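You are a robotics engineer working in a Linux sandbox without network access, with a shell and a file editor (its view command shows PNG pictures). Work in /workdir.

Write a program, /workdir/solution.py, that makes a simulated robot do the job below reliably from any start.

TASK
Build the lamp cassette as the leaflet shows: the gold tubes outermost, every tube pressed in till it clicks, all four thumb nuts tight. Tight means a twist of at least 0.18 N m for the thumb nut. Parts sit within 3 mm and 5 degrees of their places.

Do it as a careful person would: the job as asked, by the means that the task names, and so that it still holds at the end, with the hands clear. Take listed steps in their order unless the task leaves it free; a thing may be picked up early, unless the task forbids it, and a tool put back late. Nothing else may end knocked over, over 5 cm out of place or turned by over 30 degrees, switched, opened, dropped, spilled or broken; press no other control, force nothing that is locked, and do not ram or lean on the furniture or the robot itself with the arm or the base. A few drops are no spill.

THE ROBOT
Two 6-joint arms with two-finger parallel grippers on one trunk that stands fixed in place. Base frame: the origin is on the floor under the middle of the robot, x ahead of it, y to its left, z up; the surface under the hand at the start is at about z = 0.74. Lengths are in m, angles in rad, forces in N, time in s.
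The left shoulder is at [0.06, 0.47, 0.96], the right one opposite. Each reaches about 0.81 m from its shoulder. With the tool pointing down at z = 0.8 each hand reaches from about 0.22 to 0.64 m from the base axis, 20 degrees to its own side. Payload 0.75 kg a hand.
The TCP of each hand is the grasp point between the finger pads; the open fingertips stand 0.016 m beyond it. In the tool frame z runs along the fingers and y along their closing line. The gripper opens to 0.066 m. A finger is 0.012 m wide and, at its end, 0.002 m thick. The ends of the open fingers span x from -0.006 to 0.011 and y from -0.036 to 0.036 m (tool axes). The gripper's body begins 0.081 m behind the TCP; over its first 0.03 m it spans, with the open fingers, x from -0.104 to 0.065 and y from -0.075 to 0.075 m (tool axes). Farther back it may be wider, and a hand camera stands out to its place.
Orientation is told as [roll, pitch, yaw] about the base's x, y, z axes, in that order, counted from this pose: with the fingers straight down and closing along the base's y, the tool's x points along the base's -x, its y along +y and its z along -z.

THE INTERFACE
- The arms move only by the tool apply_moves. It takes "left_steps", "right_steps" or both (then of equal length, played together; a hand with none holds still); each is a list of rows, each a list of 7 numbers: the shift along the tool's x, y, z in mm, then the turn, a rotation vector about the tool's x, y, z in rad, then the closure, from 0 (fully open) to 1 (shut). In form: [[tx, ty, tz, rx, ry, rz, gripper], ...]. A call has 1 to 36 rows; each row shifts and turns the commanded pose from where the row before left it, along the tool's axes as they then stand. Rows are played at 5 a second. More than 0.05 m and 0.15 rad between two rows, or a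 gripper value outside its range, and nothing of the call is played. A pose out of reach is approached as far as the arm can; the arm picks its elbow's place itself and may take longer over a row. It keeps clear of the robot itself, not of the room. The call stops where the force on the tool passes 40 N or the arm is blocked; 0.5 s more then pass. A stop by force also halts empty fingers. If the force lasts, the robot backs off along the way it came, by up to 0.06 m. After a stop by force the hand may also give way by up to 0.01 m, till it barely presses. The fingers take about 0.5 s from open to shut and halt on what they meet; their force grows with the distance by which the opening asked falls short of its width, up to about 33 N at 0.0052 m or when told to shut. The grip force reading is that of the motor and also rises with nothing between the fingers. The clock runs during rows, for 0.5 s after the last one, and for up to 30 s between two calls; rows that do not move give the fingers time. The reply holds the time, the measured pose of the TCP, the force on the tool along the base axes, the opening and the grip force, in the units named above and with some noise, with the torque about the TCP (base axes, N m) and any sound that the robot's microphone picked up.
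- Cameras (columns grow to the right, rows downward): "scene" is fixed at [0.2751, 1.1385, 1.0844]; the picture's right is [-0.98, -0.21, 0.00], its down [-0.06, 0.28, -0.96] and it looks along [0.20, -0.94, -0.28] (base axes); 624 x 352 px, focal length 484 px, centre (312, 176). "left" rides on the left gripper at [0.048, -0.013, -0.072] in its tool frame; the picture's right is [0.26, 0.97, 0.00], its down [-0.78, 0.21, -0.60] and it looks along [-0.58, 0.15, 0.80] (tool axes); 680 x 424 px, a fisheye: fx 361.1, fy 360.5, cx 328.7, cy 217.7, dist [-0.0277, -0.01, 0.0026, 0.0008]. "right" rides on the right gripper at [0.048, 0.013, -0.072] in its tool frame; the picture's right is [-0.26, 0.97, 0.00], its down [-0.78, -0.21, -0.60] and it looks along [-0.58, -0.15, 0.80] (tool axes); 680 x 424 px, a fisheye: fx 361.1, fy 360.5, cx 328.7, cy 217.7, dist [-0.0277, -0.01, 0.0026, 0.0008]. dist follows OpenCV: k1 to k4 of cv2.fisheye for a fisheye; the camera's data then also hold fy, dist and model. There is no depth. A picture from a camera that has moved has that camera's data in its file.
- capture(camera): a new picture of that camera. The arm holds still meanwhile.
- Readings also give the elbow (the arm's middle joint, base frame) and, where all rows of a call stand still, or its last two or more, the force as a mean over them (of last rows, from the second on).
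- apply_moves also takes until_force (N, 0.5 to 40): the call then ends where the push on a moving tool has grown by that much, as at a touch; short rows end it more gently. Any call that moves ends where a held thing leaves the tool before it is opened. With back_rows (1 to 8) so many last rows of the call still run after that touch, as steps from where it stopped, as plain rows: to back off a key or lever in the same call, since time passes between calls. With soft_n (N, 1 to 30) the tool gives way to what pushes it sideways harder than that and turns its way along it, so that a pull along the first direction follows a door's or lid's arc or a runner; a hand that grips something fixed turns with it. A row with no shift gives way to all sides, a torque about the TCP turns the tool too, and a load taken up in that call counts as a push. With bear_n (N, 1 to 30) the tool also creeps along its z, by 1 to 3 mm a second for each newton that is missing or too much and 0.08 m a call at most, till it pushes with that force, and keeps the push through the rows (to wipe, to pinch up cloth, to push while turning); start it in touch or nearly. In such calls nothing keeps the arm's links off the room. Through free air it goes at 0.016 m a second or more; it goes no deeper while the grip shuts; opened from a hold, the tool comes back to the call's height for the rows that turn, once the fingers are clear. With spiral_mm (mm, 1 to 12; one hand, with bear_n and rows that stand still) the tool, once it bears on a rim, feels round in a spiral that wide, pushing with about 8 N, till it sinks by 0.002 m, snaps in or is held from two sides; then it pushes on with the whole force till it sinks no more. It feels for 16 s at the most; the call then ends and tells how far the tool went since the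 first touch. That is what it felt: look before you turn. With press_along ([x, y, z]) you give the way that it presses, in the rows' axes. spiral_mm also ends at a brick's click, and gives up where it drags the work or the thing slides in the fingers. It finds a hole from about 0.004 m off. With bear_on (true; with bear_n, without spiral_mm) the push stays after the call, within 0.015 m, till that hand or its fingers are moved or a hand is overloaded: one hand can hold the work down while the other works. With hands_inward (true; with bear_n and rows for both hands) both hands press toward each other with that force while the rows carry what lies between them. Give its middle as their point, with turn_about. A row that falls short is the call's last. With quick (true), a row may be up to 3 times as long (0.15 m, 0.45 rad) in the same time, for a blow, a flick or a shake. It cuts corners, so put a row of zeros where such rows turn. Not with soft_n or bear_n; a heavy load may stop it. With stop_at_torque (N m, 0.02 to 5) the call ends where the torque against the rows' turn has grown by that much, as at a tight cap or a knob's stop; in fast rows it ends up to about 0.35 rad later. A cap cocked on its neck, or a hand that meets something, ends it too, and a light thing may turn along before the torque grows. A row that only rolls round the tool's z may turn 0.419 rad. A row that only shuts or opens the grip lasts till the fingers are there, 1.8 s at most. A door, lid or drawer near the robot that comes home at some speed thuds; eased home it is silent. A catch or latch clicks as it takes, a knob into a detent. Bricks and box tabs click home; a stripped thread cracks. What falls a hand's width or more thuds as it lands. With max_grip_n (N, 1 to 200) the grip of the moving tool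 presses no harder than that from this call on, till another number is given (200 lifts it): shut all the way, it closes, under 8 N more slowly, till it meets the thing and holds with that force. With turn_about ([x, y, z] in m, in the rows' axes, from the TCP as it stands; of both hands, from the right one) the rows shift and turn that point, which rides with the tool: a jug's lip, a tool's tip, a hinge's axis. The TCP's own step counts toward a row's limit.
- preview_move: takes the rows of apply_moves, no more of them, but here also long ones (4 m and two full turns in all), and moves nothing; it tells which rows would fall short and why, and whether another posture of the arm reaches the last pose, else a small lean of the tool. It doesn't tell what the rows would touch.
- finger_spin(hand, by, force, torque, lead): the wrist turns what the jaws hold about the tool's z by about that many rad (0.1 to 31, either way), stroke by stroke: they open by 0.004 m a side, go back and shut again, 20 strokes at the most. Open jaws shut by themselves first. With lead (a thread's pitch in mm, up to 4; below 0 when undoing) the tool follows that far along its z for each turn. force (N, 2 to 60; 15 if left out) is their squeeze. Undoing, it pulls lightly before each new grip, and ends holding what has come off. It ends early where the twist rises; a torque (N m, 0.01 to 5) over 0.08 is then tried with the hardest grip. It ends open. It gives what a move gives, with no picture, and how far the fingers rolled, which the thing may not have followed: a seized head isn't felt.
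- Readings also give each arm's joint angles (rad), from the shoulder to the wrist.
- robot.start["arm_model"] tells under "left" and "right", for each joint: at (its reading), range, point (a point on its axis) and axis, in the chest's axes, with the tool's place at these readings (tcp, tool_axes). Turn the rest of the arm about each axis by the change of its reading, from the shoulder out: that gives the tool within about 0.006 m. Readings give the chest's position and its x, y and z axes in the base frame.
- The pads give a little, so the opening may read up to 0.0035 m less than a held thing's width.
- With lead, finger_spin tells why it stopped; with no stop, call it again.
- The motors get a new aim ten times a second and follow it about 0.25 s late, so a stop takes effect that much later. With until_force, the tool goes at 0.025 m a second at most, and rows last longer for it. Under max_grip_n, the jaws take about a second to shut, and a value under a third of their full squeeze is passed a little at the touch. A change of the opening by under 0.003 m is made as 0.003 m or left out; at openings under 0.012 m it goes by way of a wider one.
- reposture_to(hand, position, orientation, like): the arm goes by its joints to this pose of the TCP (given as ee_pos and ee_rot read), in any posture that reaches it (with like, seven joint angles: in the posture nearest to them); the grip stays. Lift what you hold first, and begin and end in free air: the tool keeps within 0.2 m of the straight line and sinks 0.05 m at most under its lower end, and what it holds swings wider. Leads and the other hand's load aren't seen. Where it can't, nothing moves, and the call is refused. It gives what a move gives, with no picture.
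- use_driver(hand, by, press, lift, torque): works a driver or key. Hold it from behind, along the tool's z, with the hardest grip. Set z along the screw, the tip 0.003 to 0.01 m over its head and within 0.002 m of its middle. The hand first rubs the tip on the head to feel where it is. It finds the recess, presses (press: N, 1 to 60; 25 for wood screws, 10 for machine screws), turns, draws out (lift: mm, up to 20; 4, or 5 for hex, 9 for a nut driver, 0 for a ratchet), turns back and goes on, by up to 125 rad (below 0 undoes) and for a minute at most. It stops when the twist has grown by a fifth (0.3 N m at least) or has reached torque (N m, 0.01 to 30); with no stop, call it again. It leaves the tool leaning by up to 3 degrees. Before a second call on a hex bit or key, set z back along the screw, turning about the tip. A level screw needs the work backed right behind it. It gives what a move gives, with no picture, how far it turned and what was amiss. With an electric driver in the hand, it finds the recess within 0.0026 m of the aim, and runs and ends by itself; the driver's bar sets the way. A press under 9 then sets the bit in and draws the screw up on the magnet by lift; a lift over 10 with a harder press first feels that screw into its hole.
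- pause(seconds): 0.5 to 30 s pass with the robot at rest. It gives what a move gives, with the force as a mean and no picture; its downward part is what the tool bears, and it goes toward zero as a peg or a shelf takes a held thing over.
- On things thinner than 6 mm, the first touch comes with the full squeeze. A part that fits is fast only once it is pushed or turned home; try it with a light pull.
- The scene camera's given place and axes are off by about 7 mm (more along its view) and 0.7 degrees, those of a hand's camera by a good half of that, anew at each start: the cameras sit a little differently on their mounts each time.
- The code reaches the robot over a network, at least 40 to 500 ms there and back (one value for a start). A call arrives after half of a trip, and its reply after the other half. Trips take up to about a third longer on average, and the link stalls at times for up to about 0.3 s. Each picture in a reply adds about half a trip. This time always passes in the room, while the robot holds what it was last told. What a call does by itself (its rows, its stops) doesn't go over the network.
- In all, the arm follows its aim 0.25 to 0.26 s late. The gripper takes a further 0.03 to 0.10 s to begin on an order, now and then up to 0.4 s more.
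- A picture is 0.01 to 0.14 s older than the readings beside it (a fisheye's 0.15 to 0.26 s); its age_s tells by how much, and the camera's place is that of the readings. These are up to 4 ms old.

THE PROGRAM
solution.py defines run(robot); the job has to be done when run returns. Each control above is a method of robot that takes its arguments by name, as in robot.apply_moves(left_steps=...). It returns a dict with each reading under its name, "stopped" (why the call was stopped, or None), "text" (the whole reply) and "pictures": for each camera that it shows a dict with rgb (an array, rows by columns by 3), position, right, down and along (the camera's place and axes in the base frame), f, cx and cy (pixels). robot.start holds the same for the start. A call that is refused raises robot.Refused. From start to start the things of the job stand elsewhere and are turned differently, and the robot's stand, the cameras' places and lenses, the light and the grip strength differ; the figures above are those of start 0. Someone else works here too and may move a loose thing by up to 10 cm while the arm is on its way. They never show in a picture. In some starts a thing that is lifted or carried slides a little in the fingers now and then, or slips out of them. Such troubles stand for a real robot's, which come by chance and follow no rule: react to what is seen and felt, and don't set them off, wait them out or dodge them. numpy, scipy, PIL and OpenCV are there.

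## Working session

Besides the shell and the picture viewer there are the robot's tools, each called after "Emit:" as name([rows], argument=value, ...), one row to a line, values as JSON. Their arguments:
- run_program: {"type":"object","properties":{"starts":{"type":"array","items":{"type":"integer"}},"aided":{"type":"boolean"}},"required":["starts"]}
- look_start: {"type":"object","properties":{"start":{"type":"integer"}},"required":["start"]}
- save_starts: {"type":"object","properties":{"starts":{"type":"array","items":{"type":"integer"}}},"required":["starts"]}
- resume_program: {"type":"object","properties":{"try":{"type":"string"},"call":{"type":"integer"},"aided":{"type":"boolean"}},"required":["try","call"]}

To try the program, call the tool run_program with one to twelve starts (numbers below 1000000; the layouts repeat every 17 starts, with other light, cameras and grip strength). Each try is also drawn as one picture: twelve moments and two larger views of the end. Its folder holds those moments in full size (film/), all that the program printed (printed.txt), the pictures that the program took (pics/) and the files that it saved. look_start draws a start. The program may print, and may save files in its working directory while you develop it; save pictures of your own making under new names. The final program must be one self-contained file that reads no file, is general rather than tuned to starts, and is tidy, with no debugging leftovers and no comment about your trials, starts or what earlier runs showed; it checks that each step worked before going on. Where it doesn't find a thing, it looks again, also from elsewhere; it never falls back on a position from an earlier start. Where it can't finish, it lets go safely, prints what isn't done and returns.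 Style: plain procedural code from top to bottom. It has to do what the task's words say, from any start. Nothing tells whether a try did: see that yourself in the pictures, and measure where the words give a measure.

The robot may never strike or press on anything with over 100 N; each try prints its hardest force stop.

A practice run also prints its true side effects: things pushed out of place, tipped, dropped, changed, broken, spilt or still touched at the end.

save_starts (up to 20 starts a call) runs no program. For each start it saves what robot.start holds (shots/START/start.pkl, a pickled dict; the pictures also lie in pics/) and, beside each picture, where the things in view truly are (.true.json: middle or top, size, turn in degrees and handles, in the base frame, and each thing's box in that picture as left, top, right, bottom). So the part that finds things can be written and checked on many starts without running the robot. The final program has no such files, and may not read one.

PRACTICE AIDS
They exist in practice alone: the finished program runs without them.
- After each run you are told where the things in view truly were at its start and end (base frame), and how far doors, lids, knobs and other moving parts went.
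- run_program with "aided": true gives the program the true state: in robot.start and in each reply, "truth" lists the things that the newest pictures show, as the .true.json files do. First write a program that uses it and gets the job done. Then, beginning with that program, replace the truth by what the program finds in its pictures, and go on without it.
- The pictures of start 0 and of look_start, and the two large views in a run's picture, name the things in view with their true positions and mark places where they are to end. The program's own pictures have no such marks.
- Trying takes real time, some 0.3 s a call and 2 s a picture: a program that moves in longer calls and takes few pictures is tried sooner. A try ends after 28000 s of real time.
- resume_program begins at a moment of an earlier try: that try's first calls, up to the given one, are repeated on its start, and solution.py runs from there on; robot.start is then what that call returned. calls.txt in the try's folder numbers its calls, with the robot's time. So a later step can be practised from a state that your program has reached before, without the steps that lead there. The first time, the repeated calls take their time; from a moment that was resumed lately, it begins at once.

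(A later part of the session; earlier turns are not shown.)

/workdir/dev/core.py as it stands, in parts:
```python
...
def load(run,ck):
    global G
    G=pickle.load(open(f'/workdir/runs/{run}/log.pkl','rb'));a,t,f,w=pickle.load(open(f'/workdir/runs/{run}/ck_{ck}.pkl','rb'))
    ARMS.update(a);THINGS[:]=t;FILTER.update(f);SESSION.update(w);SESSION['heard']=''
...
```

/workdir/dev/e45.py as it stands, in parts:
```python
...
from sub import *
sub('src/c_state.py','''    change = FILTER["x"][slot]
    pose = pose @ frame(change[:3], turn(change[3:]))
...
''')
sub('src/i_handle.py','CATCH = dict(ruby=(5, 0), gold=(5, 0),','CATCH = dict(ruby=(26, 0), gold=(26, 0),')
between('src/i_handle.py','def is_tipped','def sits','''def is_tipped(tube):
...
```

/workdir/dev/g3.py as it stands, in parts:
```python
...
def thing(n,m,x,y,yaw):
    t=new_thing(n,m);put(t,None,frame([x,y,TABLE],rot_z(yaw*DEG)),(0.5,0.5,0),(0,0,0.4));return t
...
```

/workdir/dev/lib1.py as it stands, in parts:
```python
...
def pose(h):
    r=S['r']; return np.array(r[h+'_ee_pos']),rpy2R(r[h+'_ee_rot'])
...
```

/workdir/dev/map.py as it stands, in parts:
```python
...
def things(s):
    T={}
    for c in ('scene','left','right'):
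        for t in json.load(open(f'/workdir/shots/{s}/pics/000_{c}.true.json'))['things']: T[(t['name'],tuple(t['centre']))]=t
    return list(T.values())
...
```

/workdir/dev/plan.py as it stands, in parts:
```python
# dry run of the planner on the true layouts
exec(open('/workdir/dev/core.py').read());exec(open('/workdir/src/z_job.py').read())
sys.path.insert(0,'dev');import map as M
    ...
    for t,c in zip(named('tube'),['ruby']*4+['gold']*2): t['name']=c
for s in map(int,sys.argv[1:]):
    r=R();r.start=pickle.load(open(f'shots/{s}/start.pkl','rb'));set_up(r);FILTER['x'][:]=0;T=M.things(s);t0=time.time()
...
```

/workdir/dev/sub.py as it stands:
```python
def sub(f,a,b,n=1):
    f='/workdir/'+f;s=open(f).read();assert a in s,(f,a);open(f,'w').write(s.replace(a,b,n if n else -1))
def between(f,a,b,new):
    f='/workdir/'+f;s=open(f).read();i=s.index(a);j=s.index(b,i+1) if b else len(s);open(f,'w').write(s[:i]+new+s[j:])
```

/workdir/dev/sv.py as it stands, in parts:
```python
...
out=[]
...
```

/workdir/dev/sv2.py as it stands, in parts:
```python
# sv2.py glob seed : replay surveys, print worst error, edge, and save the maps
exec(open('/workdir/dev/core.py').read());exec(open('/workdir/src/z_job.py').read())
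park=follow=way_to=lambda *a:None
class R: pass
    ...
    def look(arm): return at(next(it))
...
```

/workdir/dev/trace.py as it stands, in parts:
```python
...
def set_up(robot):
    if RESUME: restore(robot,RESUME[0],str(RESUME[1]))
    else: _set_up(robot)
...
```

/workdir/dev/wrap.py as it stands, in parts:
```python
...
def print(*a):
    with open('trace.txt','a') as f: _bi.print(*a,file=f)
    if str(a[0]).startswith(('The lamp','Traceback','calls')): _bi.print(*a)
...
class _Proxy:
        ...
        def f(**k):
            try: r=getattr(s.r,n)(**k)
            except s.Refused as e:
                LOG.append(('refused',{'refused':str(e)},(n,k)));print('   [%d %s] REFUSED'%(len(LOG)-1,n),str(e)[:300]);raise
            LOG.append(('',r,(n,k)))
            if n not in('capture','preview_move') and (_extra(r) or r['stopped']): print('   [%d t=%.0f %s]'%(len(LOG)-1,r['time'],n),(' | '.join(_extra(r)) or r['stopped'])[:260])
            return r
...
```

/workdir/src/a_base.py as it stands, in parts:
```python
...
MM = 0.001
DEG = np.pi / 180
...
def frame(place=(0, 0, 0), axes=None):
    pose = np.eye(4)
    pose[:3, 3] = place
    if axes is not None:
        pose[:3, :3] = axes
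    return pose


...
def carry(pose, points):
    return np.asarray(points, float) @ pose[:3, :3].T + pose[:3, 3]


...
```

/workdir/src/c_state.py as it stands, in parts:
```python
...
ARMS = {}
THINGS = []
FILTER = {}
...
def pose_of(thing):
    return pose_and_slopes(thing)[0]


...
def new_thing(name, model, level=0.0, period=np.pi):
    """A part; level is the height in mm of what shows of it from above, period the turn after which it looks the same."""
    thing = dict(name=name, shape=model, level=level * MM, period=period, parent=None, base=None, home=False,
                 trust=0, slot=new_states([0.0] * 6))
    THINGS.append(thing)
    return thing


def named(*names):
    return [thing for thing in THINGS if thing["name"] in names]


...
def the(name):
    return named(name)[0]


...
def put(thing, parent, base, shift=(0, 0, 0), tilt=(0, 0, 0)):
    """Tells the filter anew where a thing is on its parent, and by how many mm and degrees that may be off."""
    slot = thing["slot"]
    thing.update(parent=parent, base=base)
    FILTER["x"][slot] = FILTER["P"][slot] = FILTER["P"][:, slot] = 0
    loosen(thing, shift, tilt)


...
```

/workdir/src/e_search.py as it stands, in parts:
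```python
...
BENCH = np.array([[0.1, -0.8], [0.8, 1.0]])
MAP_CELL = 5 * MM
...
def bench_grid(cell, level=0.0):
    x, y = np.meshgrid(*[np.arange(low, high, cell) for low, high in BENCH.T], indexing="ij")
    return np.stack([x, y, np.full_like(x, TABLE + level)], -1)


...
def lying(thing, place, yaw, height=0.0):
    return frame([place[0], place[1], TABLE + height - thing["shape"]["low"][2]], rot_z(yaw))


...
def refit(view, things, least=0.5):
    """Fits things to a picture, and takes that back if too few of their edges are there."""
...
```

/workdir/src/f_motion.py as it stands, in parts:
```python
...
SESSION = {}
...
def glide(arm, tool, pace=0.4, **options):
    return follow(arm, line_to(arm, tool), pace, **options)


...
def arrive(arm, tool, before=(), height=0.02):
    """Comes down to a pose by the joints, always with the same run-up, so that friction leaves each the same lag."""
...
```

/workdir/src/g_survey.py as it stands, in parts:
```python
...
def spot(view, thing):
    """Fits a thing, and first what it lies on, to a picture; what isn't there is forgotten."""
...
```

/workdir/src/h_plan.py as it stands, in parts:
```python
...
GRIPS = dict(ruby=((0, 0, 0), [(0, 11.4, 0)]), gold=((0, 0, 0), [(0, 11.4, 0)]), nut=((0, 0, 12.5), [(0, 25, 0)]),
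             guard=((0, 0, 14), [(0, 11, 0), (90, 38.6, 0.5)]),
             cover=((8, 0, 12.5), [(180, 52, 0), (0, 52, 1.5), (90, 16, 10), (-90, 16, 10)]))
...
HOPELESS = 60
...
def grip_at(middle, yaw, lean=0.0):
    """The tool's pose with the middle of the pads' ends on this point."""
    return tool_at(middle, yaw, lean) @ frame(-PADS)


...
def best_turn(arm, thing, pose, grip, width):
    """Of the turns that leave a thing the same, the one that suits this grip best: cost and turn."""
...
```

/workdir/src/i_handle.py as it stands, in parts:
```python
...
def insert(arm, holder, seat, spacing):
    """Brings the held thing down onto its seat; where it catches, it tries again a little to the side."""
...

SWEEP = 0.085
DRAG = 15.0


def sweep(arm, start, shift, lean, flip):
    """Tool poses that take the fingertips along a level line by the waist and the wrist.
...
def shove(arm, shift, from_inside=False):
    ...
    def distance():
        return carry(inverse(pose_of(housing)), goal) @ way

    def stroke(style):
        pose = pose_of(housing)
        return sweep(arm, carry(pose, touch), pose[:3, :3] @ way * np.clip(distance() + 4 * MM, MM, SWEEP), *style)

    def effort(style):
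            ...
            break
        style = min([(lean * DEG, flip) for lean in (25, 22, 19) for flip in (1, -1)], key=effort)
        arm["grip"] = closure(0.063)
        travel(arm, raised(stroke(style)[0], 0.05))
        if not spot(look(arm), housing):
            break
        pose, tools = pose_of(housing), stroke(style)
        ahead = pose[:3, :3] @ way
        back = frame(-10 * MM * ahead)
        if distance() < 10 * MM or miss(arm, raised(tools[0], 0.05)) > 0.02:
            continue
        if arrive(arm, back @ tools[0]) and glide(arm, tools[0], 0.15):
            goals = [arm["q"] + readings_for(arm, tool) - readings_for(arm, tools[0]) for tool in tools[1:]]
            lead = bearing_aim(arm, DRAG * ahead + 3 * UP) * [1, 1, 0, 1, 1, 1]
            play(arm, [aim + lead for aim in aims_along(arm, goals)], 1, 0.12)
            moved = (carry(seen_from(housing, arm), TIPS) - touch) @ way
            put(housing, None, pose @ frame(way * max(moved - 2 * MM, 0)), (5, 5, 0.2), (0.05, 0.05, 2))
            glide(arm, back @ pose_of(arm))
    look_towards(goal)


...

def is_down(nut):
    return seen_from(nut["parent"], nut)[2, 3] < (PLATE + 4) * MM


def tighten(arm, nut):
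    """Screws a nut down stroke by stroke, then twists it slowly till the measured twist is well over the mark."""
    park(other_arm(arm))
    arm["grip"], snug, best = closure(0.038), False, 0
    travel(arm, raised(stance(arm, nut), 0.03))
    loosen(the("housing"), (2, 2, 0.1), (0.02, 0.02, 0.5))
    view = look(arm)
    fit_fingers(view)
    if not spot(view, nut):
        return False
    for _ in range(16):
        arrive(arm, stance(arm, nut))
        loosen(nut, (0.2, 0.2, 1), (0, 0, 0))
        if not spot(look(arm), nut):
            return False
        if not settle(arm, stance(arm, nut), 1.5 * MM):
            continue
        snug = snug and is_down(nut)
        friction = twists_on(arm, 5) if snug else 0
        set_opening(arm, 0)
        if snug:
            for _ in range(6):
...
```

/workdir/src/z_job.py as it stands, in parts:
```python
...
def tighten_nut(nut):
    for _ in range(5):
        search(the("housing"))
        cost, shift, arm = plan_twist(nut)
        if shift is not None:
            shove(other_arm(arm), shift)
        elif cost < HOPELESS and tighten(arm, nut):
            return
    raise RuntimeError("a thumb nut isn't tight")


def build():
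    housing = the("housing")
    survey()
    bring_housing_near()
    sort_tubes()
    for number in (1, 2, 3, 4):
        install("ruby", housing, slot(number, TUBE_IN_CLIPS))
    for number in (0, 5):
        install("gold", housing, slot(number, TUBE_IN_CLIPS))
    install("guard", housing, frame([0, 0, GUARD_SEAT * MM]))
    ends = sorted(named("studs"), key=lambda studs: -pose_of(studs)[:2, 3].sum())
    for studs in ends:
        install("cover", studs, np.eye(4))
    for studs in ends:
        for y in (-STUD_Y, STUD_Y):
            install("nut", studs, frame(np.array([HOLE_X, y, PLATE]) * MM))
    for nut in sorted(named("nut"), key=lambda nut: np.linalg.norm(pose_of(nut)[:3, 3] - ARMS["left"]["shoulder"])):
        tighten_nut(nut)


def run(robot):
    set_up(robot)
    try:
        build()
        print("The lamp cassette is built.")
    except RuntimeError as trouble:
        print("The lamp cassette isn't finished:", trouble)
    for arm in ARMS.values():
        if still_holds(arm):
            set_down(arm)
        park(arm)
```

```bash
cd /workdir; cat > dev/e48.py <<'E'
import sys; sys.path.insert(0,'/workdir/dev')
from sub import *
sub('src/i_handle.py','''SWEEP = 0.085
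DRAG = 15.0
''','''RUN_IN = 0.01
SWEEP = 0.08
DRAG = 15.0
''')
sub('src/i_handle.py','''        pose = pose_of(housing)
        return sweep(arm, carry(pose, touch), pose[:3, :3] @ way * np.clip(distance() + 4 * MM, MM, SWEEP), *style)
''','''        pose, length = pose_of(housing), RUN_IN + np.clip(distance() + 4 * MM, MM, SWEEP)
        return sweep(arm, carry(pose, touch - RUN_IN * way), pose[:3, :3] @ way * length, *style)
''')
sub('src/i_handle.py','''        back = frame(-10 * MM * ahead)
''','')
sub('src/i_handle.py','if arrive(arm, back @ tools[0]) and glide(arm, tools[0], 0.15):','if arrive(arm, tools[0]):')
sub('src/i_handle.py','glide(arm, back @ pose_of(arm))','glide(arm, frame(-RUN_IN * ahead) @ pose_of(arm))')
sub('src/i_handle.py','''    if not spot(view, nut):
        return False
    for _ in range(16):''','''    if not sees_nut(view, nut):
        return False
    for _ in range(16):''')
sub('src/i_handle.py','if not spot(look(arm), nut):','if not sees_nut(look(arm), nut):')
sub('src/i_handle.py','''def is_down(nut):''','''def sees_nut(view, nut):
    return spot(view, the("housing")) and refit(view, [nut])


def is_down(nut):''')
sub('src/c_state.py','''home=False,
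                 trust=0,''','''home=False,
                 tight=False, trust=0,''')
sub('src/z_job.py','''        elif cost < HOPELESS and tighten(arm, nut):
            return
    raise RuntimeError("a thumb nut isn't tight")''','''        elif cost < HOPELESS and tighten(arm, nut):
            nut["tight"] = True
            return
    raise RuntimeError("a thumb nut won't tighten")''')
sub('src/z_job.py','''    except RuntimeError as trouble:
        print("The lamp cassette isn't finished:", trouble)
''','''    except (RuntimeError, robot.Refused) as trouble:
        print("The lamp cassette isn't finished:", trouble)
        print("Not in place:", [thing["name"] for thing in named("tube", *GRIPS) if not thing["home"]])
        print("Thumb nuts not tight:", sum(not nut["tight"] for nut in named("nut")))
''')
E
python3 dev/e48.py; cat src/y_parts.py | head -30; for f in src/*.py; do echo "$f: $(tail -c 40 $f | od -c | tail -3 | head -2 | tr -s ' ' | tr '\n' ' ' | tail -c 40)"; done; export OMP_NUM_THREADS=1 OPENBLAS_NUM_THREADS=1; python3 dev/plan.py 0 1 2 3 4 5 6 7 8 > /tmp/a.txt 2>&1 & python3 dev/plan.py 9 10 11 12 13 14 15 16 > /tmp/b.txt 2>&1; wait; cat /tmp/a.txt /tmp/b.txt | cut -c1-480
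```

```text
# ---------------------------------------------------------------- the job

def slot(number, height):
    return frame(np.array([0, (number - 2.5) * PITCH, height]) * MM)


def set_up(robot):
    SESSION.update(robot=robot, reply=robot.start, heard="")
    FILTER.update(x=np.zeros(0), P=np.zeros((0, 0)))
    THINGS.clear()
    for hand in HANDS:
        set_up_arm(robot.start, hand)
        fit_fingers(make_view(ARMS[hand], robot.start["pictures"][hand]), 7)
    housing, cradle = new_thing("housing", housing_shape(), 24), new_thing("cradle", cradle_shape(), 16)
    new_thing("guard", guard_shape(), 4)
    for yaw in (0, np.pi):
        new_thing("cover", cover_shape(), 3, 2 * np.pi)
        seat = frame(axes=rot_z(yaw)) @ frame(np.array([STUD_X - HOLE_X, 0, COVER_SEAT]) * MM)
        put(new_thing("studs", studs_shape()), housing, seat)
    for _ in range(4):
        new_thing("nut", nut_shape(), 13, 0)
    for number in range(6):
        put(new_thing("tube", tube_shape("tube"), 8), cradle, slot(number, TUBE_IN_CRADLE), (1, 0.3, 0.2), (0, 0.1, 0.2))


src/a_base.py:  3 ) ) , a x 0000040 e s ] ] ) \n \n \n 
src/b_shapes.py:  i n g s [ 1 0000040 : ] ) ] ) \n \n \n 
src/c_state.py:  " p a r e n 0000040 t " ] ) ) \n \n \n 
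src/d_vision.py:  o r t h . s 0000040 u m ( ) ) \n \n \n 
src/e_search.py:  0 . 7 5 , 1 0000040 ) ) [ 1 ] \n \n \n 
src/f_motion.py:  m [ " n a m 0000040 e " ] ] ) \n \n \n 
src/g_survey.py:  n o w n ( t 0000040 h i n g ) \n \n \n 
src/h_plan.py:  o f ( t h i 0000040 n g ) ) ) \n \n \n 
src/i_handle.py:  e s t > T I G H T 0000040 + 0 . 0 4 \n 
src/y_parts.py: 0 , 0 . 1 ,  0000040 0 . 2 ) ) \n \n \n 
src/z_job.py: a r m ) \n p a 0000040 r k ( a r m ) \n 
0: [aside [0.45 0.45]] [aside [0.3  0.35]] [shove l 116 -> [0.37 0.05]] rL:0/0/11 rL:0/0/11 rL:0/0/11 rL:2/-10/11 gL:0/0/11 gL:4/10/11 gR:4/20/38 cL:3/-15/52 cR:0/5/52 nL:11/30/25 nL:0/-5/25 nL:1/-10/25 nL:1/-10/25 TL:0 TL:0 TL:0 [shove l 90 -> [ 0.37 -0.04]] TR:0  5s
1: [aside [0.37 0.46]] [shove l 106 -> [0.43 0.11]] rL:0/0/11 rL:0/0/11 rL:0/0/11 rL:1/10/11 gL:1/5/11 gL:6/-10/11 gR:13/15/11 [shove l 120 -> [ 0.42 -0.01]] cL:0/0/52 cR:0/0/52 nL:1/10/25 nL:0/-5/25 nL:10/25/25 nL:20/25/25 [shove r 135 -> [0.43 0.12]] TL:0 TL:0 TL:0 [shove l 135 -> [ 0.42 -0.01]] TR:0  6s
2: [aside [0.29 0.42]] [shove l 73 -> [0.36 0.06]] rL:0/0/11 rL:0/0/11 rL:0/0/11 rL:1/0/11 gL:0/0/11 gL:1/10/11 gR:3/20/11 cL:0/0/52 cR:1/-10/52 nL:0/-5/25 nL:1/-10/25 nL:1/-10/25 nL:8/25/25 TL:0 TL:0 TR:0 TR:3  5s
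3: [shove l 65 -> [0.4 0.1]] rL:0/0/11 rL:0/0/11 rL:0/0/11 rL:1/0/11 gL:0/0/11 gL:1/10/11 gR:12/10/11 [shove l 105 -> [ 0.4 -0. ]] cL:0/0/52 cR:1/5/52 nL:0/-5/25 nL:0/-5/25 nL:7/25/25 nL:74/40/25 [shove r 120 -> [0.4  0.12]] TL:0 TL:0 TR:0 [shove l 105 -> [0.4  0.01]] TR:0  6s
4: [shove l 73 -> [0.43 0.16]] rL:0/0/11 rL:0/0/11 rL:0/0/11 rL:0/0/11 gL:1/10/11 gL:2/0/11 gR:53/35/11 [shove l 105 -> [0.41 0.06]] cL:0/0/52 cR:1/0/52 nL:0/0/25 nL:0/5/25 nL:1/-10/25 nL:15/20/25 [shove r 90 -> [0.43 0.15]] TL:0 TL:0 TL:0 [shove l 120 -> [0.41 0.03]] TR:0  6s
5: [aside [0.27 0.34]] [shove l 83 -> [0.36 0.04]] rL:0/0/11 rL:0/0/11 rL:0/0/11 rL:1/5/11 gL:0/0/11 gL:1/10/11 gR:2/15/11 cL:1/10/52 cR:1/5/52 nL:0/-5/25 nL:0/5/25 nL:2/-15/25 nL:14/-20/25 [shove r 45 -> [0.36 0.08]] TL:0 TL:0 TR:0 [shove l 60 -> [0.36 0.02]] TR:0  5s
6: [aside [0.33 0.53]] [shove l 85 -> [0.4  0.04]] rL:0/0/11 rL:0/0/11 rL:1/10/11 rL:3/10/11 gL:0/0/11 gL:7/20/11 gR:4/-20/11 cL:0/0/52 cR:0/0/52 nL:0/-5/25 nL:1/-10/25 nL:1/-10/25 nL:25/35/25 TL:0 TL:0 TR:0 TR:4  5s
7: [aside [0.32 0.55]] [aside [0.27 0.42]] [shove l 83 -> [0.36 0.1 ]] rL:0/0/11 rL:0/-5/11 rL:1/-10/11 rL:1/-10/11 gL:0/0/11 gL:0/0/11 gR:12/10/11 [shove l 90 -> [0.36 0.01]] cL:0/0/52 cR:1/-10/52 nL:1/-10/25 nL:1/-15/25 nL:4/-20/25 nL:17/25/25 [shove r 60 -> [0.36 0.07]] TL:0 TL:0 TR:0 [shove l 45 -> [0.36 0.03]] TR:0  5s
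8: [aside [0.3  0.29]] [aside [0.3  0.36]] [shove l 86 -> [0.36 0.08]] rL:0/0/11 rL:0/0/11 rL:0/0/11 rL:0/-5/11 gL:0/0/11 gL:0/0/11 gR:10/-25/11 cL:0/-5/52 cR:2/0/52 nL:0/-5/25 nL:1/-10/25 nL:1/-10/25 nL:5/20/25 TL:0 TL:0 TR:0 [shove l 75 -> [0.37 0.01]] TR:0  6s
9: [aside [0.34 0.54]] [shove l 102 -> [0.41 0.11]] rL:0/5/11 rL:0/0/11 rL:0/0/11 rL:0/0/11 gL:2/-15/11 gL:1/5/11 gR:13/5/11 [shove l 135 -> [ 0.41 -0.03]] cR:13/-10/52 [shove l 90 -> [ 0.41 -0.12]] cL:11/5/52 [shove r 90 -> [ 0.41 -0.03]] nL:19/20/25 [shove r 150 -> [0.41 0.12]] nL:0/-5/25 nL:1/-10/25 nL:1/-10/25 TL:0 TL:0 TL:0 [shove l 210 -> [ 0.41 -0.09]] TR:0  9s
10: [shove l 56 -> [0.43 0.1 ]] rL:0/0/11 rL:0/0/11 rL:0/0/11 rL:1/10/11 gL:2/0/11 gL:11/5/11 gR:16/20/11 [shove l 90 -> [0.43 0.01]] cL:0/0/52 cR:7/-10/52 nL:1/5/25 nL:0/-5/25 nL:8/25/25 nL:18/25/25 [shove r 120 -> [0.42 0.13]] TL:0 TL:0 TL:0 [shove l 165 -> [ 0.43 -0.04]] TR:0  6s
11: [shove l 109 -> [0.38 0.07]] rL:0/0/11 rL:0/0/11 rL:0/0/11 rL:0/0/11 gL:1/10/11 gL:1/5/11 gR:8/25/38 cL:3/-15/52 cR:11/0/52 [shove l 75 -> [0.36 0.  ]] nL:19/25/25 [shove r 75 -> [0.38 0.07]] nL:1/-10/25 nL:1/-10/25 nL:1/-10/25 TL:0 TR:0 TL:10 [shove l 45 -> [0.37 0.03]] TR:0  7s
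12: [shove l 91 -> [0.43 0.16]] rL:0/0/11 rL:0/0/11 rL:0/0/11 rL:0/0/11 gL:1/5/11 gL:3/5/11 gR:33/30/38 [shove l 165 -> [ 0.46 -0.01]] cL:0/0/52 cR:1/5/52 nL:1/10/25 nL:0/-5/25 nL:13/-10/25 [shove r 120 -> [0.44 0.11]] nL:13/15/25 [shove r 75 -> [0.43 0.19]] TL:0 TL:0 TL:0 [shove l 300 -> [ 0.48 -0.11]] [shove l 120 -> [ 0.51 -0.23]] TR:4  7s
13: [aside [0.35 0.45]] [shove l 112 -> [0.37 0.02]] rL:0/0/11 rL:0/0/11 rL:0/5/11 rL:2/-10/11 gL:0/0/11 gL:3/10/11 gR:1/10/11 cL:0/0/52 cR:0/0/52 nL:0/-5/25 nL:1/-10/25 nL:4/20/25 nL:21/30/25 [shove r 30 -> [0.37 0.05]] TL:0 TL:0 TR:0 [shove l 45 -> [0.37 0.01]] TR:0  5s
14: [aside [0.37 0.28]] [aside [0.37 0.35]] [shove l 81 -> [0.44 0.09]] rL:2/15/11 rL:0/5/11 rL:0/0/11 rL:0/0/11 gL:4/15/11 gL:3/5/11 gR:13/5/11 [shove l 135 -> [ 0.43 -0.05]] cL:16/-15/52 [shove r 165 -> [0.44 0.12]] cR:17/20/52 [shove l 90 -> [0.43 0.03]] nL:22/30/25 [shove r 90 -> [0.44 0.12]] nL:0/-5/25 nL:0/-5/25 nL:0/-5/25 TL:0 TL:0 TL:1 [shove l 225 -> [ 0.43 -0.11]] TR:1  8s
15: [shove l 35 -> [0.36 0.15]] rL:0/-5/11 rL:1/-10/11 rL:1/-10/11 rL:2/-15/11 gL:0/0/11 gL:0/0/11 gR:13/5/11 [shove l 150 -> [0.36 0.  ]] cR:11/-10/52 [shove l 60 -> [ 0.36 -0.06]] cL:1/5/52 nL:15/15/25 [shove r 165 -> [0.36 0.11]] nL:2/-15/25 nL:3/-20/25 nL:4/-20/25 TL:0 TR:0 TL:0 [shove r 60 -> [0.36 0.17]] TL:2  8s
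16: [shove l 39 -> [0.36 0.07]] rL:0/0/11 rL:0/0/11 rL:0/-5/11 rL:1/-10/11 gL:2/-15/11 gL:0/0/11 gR:9/20/38 cL:3/5/52 cR:9/0/52 [shove l 30 -> [0.36 0.04]] nL:11/30/25 nL:1/-10/25 nL:1/-15/25 nL:1/-15/25 TL:0 TL:0 TL:0 [shove l 60 -> [ 0.36 -0.02]] TR:0  6s
```

```bash
cd /workdir; printf '\n\n' >> src/i_handle.py; export OMP_NUM_THREADS=1 OPENBLAS_NUM_THREADS=1
sed -e 's/^    edge=min(.*;g=bench/    edge=[255,295,200,255,300,205,250,205,195,245,300,250,295,260,300,185,200][s%17]*MM+float(os.environ.get("DE",0))*MM-0.004;g=bench/' dev/plan.py > dev/plan2.py
for de in -10 0 10; do echo "edge error $de"; DE=$de python3 dev/plan2.py 1 3 4 > /tmp/a.txt 2>&1 & DE=$de python3 dev/plan2.py 10 12 14 > /tmp/b.txt 2>&1; wait; cat /tmp/a.txt /tmp/b.txt | sed -E 's/ [rgcn][LR]:[0-9]\/[-0-9]+\/[0-9]+//g' | cut -c1-400; done; grep -h "plan_part" runs/045_start140/trace.txt runs/044_start123/trace.txt runs/045_start139/trace.txt | awk '$5>10' | cut -c1-140
```

```text
edge error -10
1: [aside [0.34 0.43]] [shove l 126 -> [0.41 0.11]] gR:13/15/11 [shove l 105 -> [0.4 0. ]] nL:17/20/25 [shove r 120 -> [0.41 0.12]] TL:0 TL:0 TL:0 [shove l 120 -> [0.4 0. ]] TR:0  6s
3: [shove l 90 -> [0.37 0.1 ]] gR:12/10/11 [shove l 90 -> [0.37 0.01]] nL:64/35/25 [shove r 60 -> [0.37 0.07]] TL:0 TL:0 TR:0 [shove l 45 -> [0.37 0.03]] TR:0  5s
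4: [shove l 88 -> [0.42 0.16]] gR:52/35/11 [shove l 90 -> [0.4  0.08]] nL:11/30/25 TL:0 TL:0 TL:0 [shove l 45 -> [0.39 0.03]] TR:0  5s
10: [shove l 66 -> [0.42 0.1 ]] gL:10/5/11 gR:16/20/11 [shove l 90 -> [0.42 0.01]] nL:18/20/25 [shove r 120 -> [0.41 0.13]] TL:0 TL:0 TL:0 [shove l 150 -> [ 0.42 -0.02]] TR:0  6s
12: [shove l 111 -> [0.41 0.15]] gR:32/30/38 [shove l 150 -> [0.44 0.  ]] nL:12/-10/25 [shove r 105 -> [0.42 0.11]] nL:10/25/25 TL:0 TL:0 TR:0 [shove l 270 -> [ 0.47 -0.16]] TR:1  6s
14: [aside [0.35 0.29]] [aside [0.38 0.34]] [shove l 101 -> [0.42 0.09]] gR:12/5/11 [shove l 120 -> [ 0.41 -0.03]] cL:15/-10/52 [shove r 150 -> [0.42 0.12]] cR:17/20/52 [shove l 75 -> [0.41 0.04]] nL:17/25/25 [shove r 75 -> [0.42 0.12]] TL:0 TL:0 TL:0 [shove l 195 -> [ 0.41 -0.08]] TR:0  8s
edge error 0
1: [aside [0.35 0.45]] [shove l 116 -> [0.42 0.11]] gR:13/15/11 [shove l 105 -> [0.41 0.  ]] nL:18/25/25 [shove r 120 -> [0.42 0.12]] TL:0 TL:0 TL:0 [shove l 120 -> [0.41 0.  ]] TR:0  6s
3: [shove l 80 -> [0.38 0.1 ]] gR:12/10/11 [shove l 90 -> [0.38 0.01]] nL:65/35/25 [shove r 60 -> [0.38 0.07]] TL:0 TL:0 TR:0 [shove l 45 -> [0.38 0.03]] TR:0  5s
4: [shove l 78 -> [0.43 0.16]] gR:53/35/11 [shove l 90 -> [0.41 0.07]] nL:13/15/25 [shove r 90 -> [0.43 0.16]] TL:0 TL:0 TL:0 [shove l 135 -> [0.4  0.03]] TR:0  5s
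10: [shove l 56 -> [0.43 0.1 ]] gL:11/5/11 gR:16/20/11 [shove l 90 -> [0.43 0.01]] nL:18/25/25 [shove r 120 -> [0.42 0.13]] TL:0 TL:0 TL:0 [shove l 165 -> [ 0.43 -0.04]] TR:0  6s
12: [shove l 101 -> [0.42 0.15]] gR:32/-30/38 [shove l 150 -> [0.45 0.01]] nL:13/-10/25 [shove r 105 -> [0.43 0.11]] nL:11/30/25 TL:0 TL:0 TR:0 [shove l 300 -> [ 0.49 -0.18]] TR:2  6s
14: [aside [0.36 0.28]] [aside [0.37 0.35]] [shove l 91 -> [0.43 0.09]] gR:13/10/11 [shove l 120 -> [ 0.42 -0.03]] cL:15/-15/52 [shove r 150 -> [0.43 0.12]] cR:17/20/52 [shove l 75 -> [0.42 0.04]] nL:18/25/25 [shove r 75 -> [0.43 0.12]] TL:0 TL:0 TL:0 [shove l 210 -> [ 0.42 -0.09]] TR:0  8s
edge error 10
1: [aside [0.37 0.46]] [shove l 106 -> [0.43 0.11]] gR:13/15/11 [shove l 120 -> [ 0.42 -0.01]] nL:10/25/25 nL:20/25/25 [shove r 135 -> [0.43 0.12]] TL:0 TL:0 TL:0 [shove l 135 -> [ 0.42 -0.01]] TR:0  6s
3: [shove l 70 -> [0.39 0.1 ]] gR:12/10/11 [shove l 105 -> [ 0.39 -0.  ]] nL:67/35/25 [shove r 90 -> [0.39 0.09]] TL:0 TL:0 TR:0 [shove l 75 -> [0.39 0.01]] TR:0  5s
4: [shove l 68 -> [0.44 0.16]] gR:53/35/11 [shove l 105 -> [0.42 0.06]] nL:15/20/25 [shove r 90 -> [0.43 0.15]] TL:0 TL:0 TL:0 [shove l 135 -> [0.41 0.01]] TR:0  5s
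10: [shove l 46 -> [0.44 0.1 ]] gL:12/10/11 gR:16/20/11 [shove l 105 -> [ 0.44 -0.01]] nL:12/10/25 [shove r 90 -> [0.44 0.08]] nL:20/30/25 [shove r 30 -> [0.43 0.11]] TL:0 TL:0 TR:0 [shove l 165 -> [ 0.44 -0.05]] TR:0  6s
12: [shove l 91 -> [0.43 0.16]] gR:33/30/38 [shove l 165 -> [ 0.46 -0.01]] nL:13/-10/25 [shove r 120 -> [0.44 0.11]] nL:13/15/25 [shove r 75 -> [0.43 0.19]] TL:0 TL:0 TL:0 [shove l 300 -> [ 0.48 -0.11]] [shove l 120 -> [ 0.51 -0.23]] TR:4  6s
14: [aside [0.37 0.28]] [aside [0.37 0.35]] [shove l 81 -> [0.44 0.09]] gR:13/5/11 [shove l 135 -> [ 0.43 -0.05]] cL:16/-15/52 [shove r 165 -> [0.44 0.12]] cR:17/20/52 [shove l 90 -> [0.43 0.03]] nL:22/30/25 [shove r 90 -> [0.44 0.12]] TL:0 TL:0 TL:1 [shove l 225 -> [ 0.43 -0.11]] TR:1  8s
[402 t=454] plan_part cost 60.5 right guard2 lean 35 width 11 shift [-0.09 -0.   -0.  ]
[333 t=383] plan_part cost 56.3 right guard2 lean 35 width 11 shift [-0.09 -0.   -0.  ]
[1474 t=1558] plan_part cost 13.6 left nut8 lean 15 width 25 shift [0.1 0.  0. ]
[532 t=661] plan_part cost 11.6 right guard2 lean 10 width 11 shift [0.09 0.   0.  ]
[874 t=1133] plan_part cost 60.3 left nut10 lean 35 width 25 shift [-0.04 -0.   -0.  ]
```

```bash
cd /workdir; cat > /tmp/reach.py <<'E'
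exec(open('/workdir/dev/core.py').read());exec(open('/workdir/src/z_job.py').read())
class R: pass
r=R();r.start=pickle.load(open('shots/0/start.pkl','rb'));set_up(r);FILTER['x'][:]=0;arm=ARMS['left'];print('hand',arm['hand'])
for t in named('tube'): t['name']='ruby';put(t,None,None)
for name in ('nut','guard','cover','ruby'):
  for yaw in ((0,) if name=='nut' else (0,45,90)):
    th=the(name);out=[]
    for lean in (0,20,30,40,45,50,55,60):
        best=0
        for d in np.arange(0.56,0.8,0.005):
            put(th,None,lying(th,arm['shoulder'][:2]+[d,0],yaw*DEG,0.012 if name=='ruby' else 0))
            mid,ways=GRIPS[name]
            c=min(best_turn(arm,th,pose_of(th),grip_at(np.multiply(mid,MM),y*DEG,lean*DEG),w*MM)[0] for y,w,_ in ways)
            if np.isfinite(c): best=d
        out.append('%d:%.0f'%(lean,best/MM))
    put(th,None,None);print(name,yaw,' '.join(out),flush=True)
sys.path.insert(0,'dev');import map as M
for key in ('nut','guard','cover','tube'):
    print(key,sorted([round(max(min(np.hypot(t['centre'][0]-0.06,abs(t['centre'][1])-0.47) for _ in [0]) for t in M.things(s) if key in t['name'])*1000) for s in range(17)]))
E
python3 /tmp/reach.py
```

```text
hand 0.19971867714362618
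nut 0 0:590 20:655 30:685 40:705 45:715 50:0 55:0 60:0
guard 0 0:590 20:655 30:685 40:710 45:715 50:0 55:0 60:0
guard 45 0:590 20:635 30:650 40:665 45:665 50:0 55:0 60:0
guard 90 0:590 20:655 30:685 40:710 45:715 50:0 55:0 60:0
cover 0 0:580 20:645 30:675 40:700 45:705 50:0 55:0 60:0
cover 45 0:585 20:630 30:645 40:660 45:660 50:0 55:0 60:0
cover 90 0:590 20:655 30:685 40:705 45:715 50:0 55:0 60:0
ruby 0 0:585 20:655 30:685 40:710 45:715 50:720 55:0 60:0
ruby 45 0:645 20:690 30:700 40:700 45:690 50:690 55:0 60:0
ruby 90 0:680 20:665 30:650 40:610 45:590 50:570 55:0 60:0
nut [324, 334, 354, 363, 404, 413, 426, 442, 472, 494, 495, 498, 506, 544, 552, 612, 689]
guard [430, 431, 463, 472, 491, 496, 497, 499, 506, 515, 527, 533, 554, 556, 591, 623, 664]
cover [324, 396, 399, 408, 434, 437, 442, 451, 470, 485, 490, 511, 520, 528, 554, 561, 579]
tube [409, 462, 481, 483, 497, 500, 503, 515, 521, 543, 544, 556, 573, 576, 578, 580, 591]
```

```bash
cd /workdir; cat dev/map.py | head -30; cat > /tmp/lay.py <<'E'
import sys,numpy as np
sys.path.insert(0,'/workdir/dev');import map as M
E=[255,295,200,255,300,205,250,205,195,245,300,250,295,260,300,185,200]
for s in range(17):
    T=M.things(s);f=lambda k:sorted([t for t in T if k in t['name']],key=lambda t:t['centre'][1])
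    print('%2d e%d'%(s,E[s]),' | '.join(' '.join('(%d %d%s)'%(t['centre'][0]*1000-E[s],t['centre'][1]*1000,'' if k=='nut' else ' %d'%t['yaw']) for t in f(k)) for k in('housing','cradle','guard','cover','nut','leaflet')))
E
python3 /tmp/lay.py
```

```text
import json,numpy as np,cv2,glob,sys
def things(s):
    T={}
    for c in ('scene','left','right'):
        for t in json.load(open(f'/workdir/shots/{s}/pics/000_{c}.true.json'))['things']: T[(t['name'],tuple(t['centre']))]=t
    return list(T.values())
if __name__=='__main__':
  ims=[]
  for s in range(17):
    im=np.full((250,400,3),255,np.uint8);sc=280
    P=lambda x,y:(int(215-y*sc),int(265-x*sc))
    for sy in (0.47,-0.47): cv2.circle(im,P(0.06,sy),int(0.57*sc),(200,200,255),1)
    for t in things(s):
        c=np.array(t['centre']);a=np.radians(t['yaw']);R=np.array([[np.cos(a),-np.sin(a)],[np.sin(a),np.cos(a)]]);h=np.array(t['size'][:2])/2
        if 'tube' in t['name']: continue
        col={'cassette housing':(0,0,0),'wire guard':(255,0,0),'end cover':(0,160,220),'thumb nut':(0,0,255),'lamp cradle':(0,90,130)}.get(t['name'],(150,150,150))
        cv2.polylines(im,[np.array([P(*(c[:2]+R@(h*k))) for k in ((1,1),(1,-1),(-1,-1),(-1,1))])],True,col,1)
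        if 'housing' in t['name']:
            for k in ((1,1),(1,-1),(-1,-1),(-1,1)): cv2.circle(im,P(*(c[:2]+R@(np.array([0.11,0.08])*k))),2,(0,150,0),-1)
    cv2.putText(im,str(s),(5,20),0,0.7,(0,0,0),2);cv2.line(im,P(0.2,0.8),P(0.2,-0.7),(220,220,220));cv2.line(im,P(0.3,0.8),P(0.3,-0.7),(220,220,220));cv2.line(im,P(0.1,0),P(0.9,0),(220,220,220))
    cv2.rectangle(im,(0,0),(399,249),(0,0,0));ims.append(im)
  ims+= [ims[0]*0+255]*3
  cv2.imwrite('v/map.png',np.vstack([np.hstack(ims[i:i+4]) for i in range(0,20,4)]))
 0 e255 (231 50 180) | (208 289 -94) | (180 -199 -107) | (334 -470 101) (353 548 36) | (30 55) (53 189) (47 272) (69 428) | (542 73 -100)
 1 e295 (241 99 -94) | (250 355 -90) | (217 -146 -91) | (235 -351 91) (188 607 -144) | (67 188) (103 298) (48 350) (109 406) | 
 2 e200 (233 60 -92) | (249 311 -89) | (291 -219 -90) | (164 -375 -83) (297 533 87) | (48 170) (65 254) (46 365) (204 446) | (540 38 -85)
 3 e255 (205 100 -90) | (210 354 -90) | (279 -183 8) | (132 -359 87) (274 506 -93) | (382 94) (54 302) (111 493) (111 566) | 
 4 e300 (203 149 80) | (245 405 -90) | (335 -137 -178) | (197 -248 -3) (204 552 -92) | (78 363) (44 512) (176 633) (266 669) | 
 5 e205 (238 47 -85) | (235 327 -85) | (232 -186 -90) | (177 -434 -60) (141 548 77) | (60 43) (54 202) (392 343) (40 406) | (537 38 -100)
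 6 e250 (235 32 -97) | (259 301 -85) | (176 -242 -90) | (328 -425 102) (220 455 -90) | (62 127) (101 262) (67 348) (70 436) | 
 7 e205 (238 106 -88) | (226 394 -95) | (228 -142 -95) | (158 -366 -74) (283 612 83) | (54 123) (55 246) (462 391) (42 489) | (534 101 -83)
 8 e195 (251 93 -84) | (271 363 -89) | (263 -143 -89) | (248 -368 29) (225 505 -90) | (56 13) (75 181) (59 240) (211 609) | (540 64 -89)
 9 e245 (267 107 1) | (263 355 -89) | (220 -167 -116) | (294 -397 -51) (331 582 105) | (76 161) (87 280) (81 373) (134 487) | 
10 e300 (181 97 -89) | (255 361 -103) | (278 -185 -112) | (313 -375 85) (274 578 78) | (84 307) (39 318) (79 422) (40 509) | 
11 e250 (234 38 -19) | (245 305 -90) | (169 -233 90) | (244 -457 -72) (219 522 97) | (58 261) (37 390) (127 443) (39 466) | (521 -57 -91)
12 e295 (226 173 -79) | (260 455 -85) | (238 -64 -90) | (214 -292 -28) (255 614 -93) | (112 507) (53 524) (46 581) (205 719) | 
13 e260 (222 30 -85) | (203 303 -91) | (234 -241 108) | (237 -450 -81) (225 525 91) | (46 -37) (53 223) (25 311) (37 403) | 
14 e300 (216 86 -1) | (239 346 -90) | (183 -145 -87) | (330 -368 -111) (183 612 -40) | (57 142) (50 215) (89 425) (91 473) | 
15 e185 (140 153 179) | (198 408 -84) | (222 -73 84) | (178 -325 -157) (241 629 -66) | (325 266) (18 315) (25 402) (45 479) | (477 65 -95)
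16 e200 (199 74 -1) | (231 319 -96) | (246 -159 -83) | (230 -389 -128) (254 577 7) | (47 254) (66 442) (67 494) (176 578) | (497 222 -87)
```

```bash
cd /workdir; python3 - <<'E'
s=open('dev/plan.py').read();head=s[:s.index('for s in map(int')]
open('dev/plan3.py','w').write(head+'''
E=[255,295,200,255,300,205,250,205,195,245,300,250,295,260,300,185,200]
KINDS=('housing','cradle','guard','cover','nut')
BASE=[{k:[np.array([t['centre'][0]-E[s]*MM,t['centre'][1],t['yaw']*DEG]) for t in M.things(s) if k in t['name']] for k in KINDS} for s in range(17)]
POOL=[n-[0,b['cradle'][0][1],0] for b in BASE for n in b['nut']]
HALF=dict(housing=(125,117),cradle=(97,104),guard=(78,112),cover=(27,112),nut=(13,13))
def rect(k,p): return ((p[0]*1000,p[1]*1000),(2*HALF[k][0]+8,2*HALF[k][1]+8),p[2]/DEG)
def layout(seed):
    g=np.random.default_rng(seed);edge=g.uniform(0.18,0.305)
    while True:
        b=BASE[g.integers(17)];dy=g.normal(0,0.025);out=[]
        for k in KINDS:
            for p0 in b[k]:
                for _ in range(60):
                    p=p0+[edge,dy,0]+g.normal(0,[0.02,0.015,5*DEG])
                    if k=='housing': p[2]+=g.integers(4)*np.pi/2
                    if k in('guard','cover') and g.random()<0.3: p[2]=g.uniform(-3.14,3.14)
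                    if k=='nut': p=POOL[g.integers(len(POOL))]+[edge,out[1][1][1],0]+g.normal(0,[0.02,0.025,0])
                    box=cv2.boxPoints(rect(k,p))/1000
                    if box[:,0].min()>edge and np.hypot(p[0]-0.06,abs(p[1])-0.47)<(0.7 if k!='housing' else 9) and not any(cv2.rotatedRectangleIntersection(rect(k,p),rect(*o))[0] for o in out): out.append((k,p));break
                else: break
            else: continue
            break
        if len(out)==9: return edge,out
r=R();r.start=pickle.load(open('shots/0/start.pkl','rb'));fit_fingers=lambda *a:None
for s in (range(int(sys.argv[1]),int(sys.argv[2])) if sys.argv[1]!='-' else map(int,sys.argv[2:])):
    set_up(r);FILTER['x'][:]=0;t0=time.time();edge,L=layout(s);g=bench_grid(MAP_CELL);bare=np.uint8((g[...,0]>edge)&(g[...,1]<0.8)&(g[...,1]>-0.55)&~((g[...,0]>edge+0.42)&(np.abs(g[...,1]-0.07)<0.24)))
    for k,p in L:
        th=next(t for t in named(k) if t['base'] is None);put(th,None,lying(th,p,p[2]));cv2.fillConvexPoly(bare,np.int32((cv2.boxPoints(rect(k,p))/1000-BENCH[0])/MAP_CELL)[:,::-1],0)
    for th in THINGS: th['trust']=1
    SESSION['bare']=bare>0;print(s,'e%.0f'%(edge/MM),end=': ')
    try: build()
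    except RuntimeError as e: print('FAIL',e,' '.join('%s(%.0f %.0f %.0f)'%(k[:2],p[0]/MM,p[1]/MM,p[2]/DEG) for k,p in L),end='')
    print(' %.0fs'%(time.time()-t0),flush=True)
''')
E
export OMP_NUM_THREADS=1 OPENBLAS_NUM_THREADS=1; timeout 560 python3 dev/plan3.py 0 75 > /tmp/a.txt 2>&1 & timeout 560 python3 dev/plan3.py 75 150 > /tmp/b.txt 2>&1; wait; cat /tmp/a.txt /tmp/b.txt | wc -l;  cat /tmp/a.txt /tmp/b.txt | grep -E "FAIL|Error" | sed -E 's/ [rgcn][LR]:[0-9]\/[-0-9]+\/[0-9]+//g' | cut -c1-520
```

```text
150
83 e220: [aside [0.33 0.41]] gL:16/20/11 gR:16/10/11 [shove l 210 -> [ 0.52 -0.12]] cR:18/20/52 [shove l 165 -> [ 0.54 -0.28]] cL:20/15/52 [shove r 300 -> [0.5  0.02]] nL:60/-5/25 [aside [0.34 0.48]] nL:62/-15/25 [aside [0.34 0.48]] nL:63/-10/25 [aside [0.34 0.48]] nL:64/-10/25 [aside [0.34 0.48]] nL:61/-15/25 [aside [0.34 0.48]] nL:67/10/25 [aside [0.34 0.48]] nL:62/-10/25 [aside [0.34 0.48]] nL:67/-15/25 [aside [0.34 0.48]] FAIL a nut part won't go into its seat ho(494 90 7) cr(487 346 -97) gu(426 -158 -113) co(5
89 e252: [aside [0.34 0.38]] [shove l 81 -> [0.38 0.2 ]] gR:85/-30/11 [aside [ 0.56 -0.42]] gR:61/0/38 [aside [ 0.56 -0.42]] gR:62/-5/38 [aside [ 0.56 -0.42]] gR:61/-5/11 [aside [ 0.56 -0.42]] gR:62/10/38 [aside [ 0.56 -0.42]] gR:64/0/11 [aside [ 0.56 -0.42]] gR:64/5/11 [aside [ 0.56 -0.42]] gR:64/-5/11 [aside [ 0.56 -0.42]] FAIL a guard part won't go into its seat ho(461 190 352) cr(507 434 -87) gu(569 -94 -184) co(456 570 -90) co(429 -223 1) nu(335 490 -23) nu(320 63 -111) nu(277 121 -64) nu(368 672 -167) 3s
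95 e248: [aside [0.31 0.35]] gR:16/10/38 [shove l 195 -> [ 0.5 -0.1]] cR:13/-5/52 [shove l 135 -> [ 0.52 -0.23]] cL:63/-15/52 [aside [0.36 0.69]] cL:62/-10/52 [aside [0.36 0.69]] cL:62/-5/52 [aside [0.36 0.69]] cL:64/0/52 [aside [0.36 0.69]] cL:64/5/52 [aside [0.36 0.69]] cL:64/15/52 [aside [0.36 0.69]] cL:64/5/52 [aside [0.36 0.69]] cL:65/5/52 [aside [0.36 0.69]] FAIL a cover part won't go into its seat ho(481 95 457) cr(473 346 -91) gu(406 -146 -107) co(623 609 37) co(567 -412 155) nu(298 152 -77) nu(458 614 158)
99 e243: [aside [0.35 0.62]] [shove l 19 -> [0.47 0.14]] gR:29/30/38 [shove l 165 -> [ 0.52 -0.01]] cR:18/15/16 nL:15/-10/25 [shove r 180 -> [0.46 0.16]] TL:0 TL:0 TL:9 FAIL a thumb nut won't tighten ho(483 148 109) cr(494 447 -90) gu(471 -92 -84) co(529 619 -93) co(429 -290 -32) nu(307 152 16) nu(323 464 -147) nu(309 556 69) nu(334 397 8) 8s
120 e287: [shove l 60 -> [0.42 0.19]] gR:85/-30/11 [aside [ 0.39 -0.45]] gR:62/0/11 [aside [ 0.39 -0.45]] gR:61/-10/11 [aside [ 0.39 -0.45]] gR:62/0/11 [aside [ 0.39 -0.45]] gR:63/-15/11 [aside [ 0.39 -0.45]] gR:63/0/11 [aside [ 0.39 -0.45]] gR:64/-5/38 [aside [ 0.39 -0.45]] gR:62/-10/11 [aside [ 0.39 -0.45]] FAIL a guard part won't go into its seat ho(475 176 75) cr(523 428 -94) gu(625 -145 -172) co(495 577 -98) co(477 -247 -6) nu(335 31 -111) nu(341 512 -104) nu(389 511 119) nu(336 603 -170) 2s
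140 e263: [shove l 157 -> [0.4  0.03]] cR:12/-5/52 [shove l 90 -> [ 0.37 -0.06]] nL:53/40/25 [shove r 75 -> [0.39 0.01]] TL:0 TL:0 [shove l 105 -> [ 0.36 -0.09]] FAIL a thumb nut won't tighten ho(547 -17 163) cr(491 255 -94) gu(465 -287 -120) co(481 486 94) co(480 -475 -66) nu(352 320 -23) nu(349 436 154) nu(342 210 79) nu(294 338 164) 6s
```

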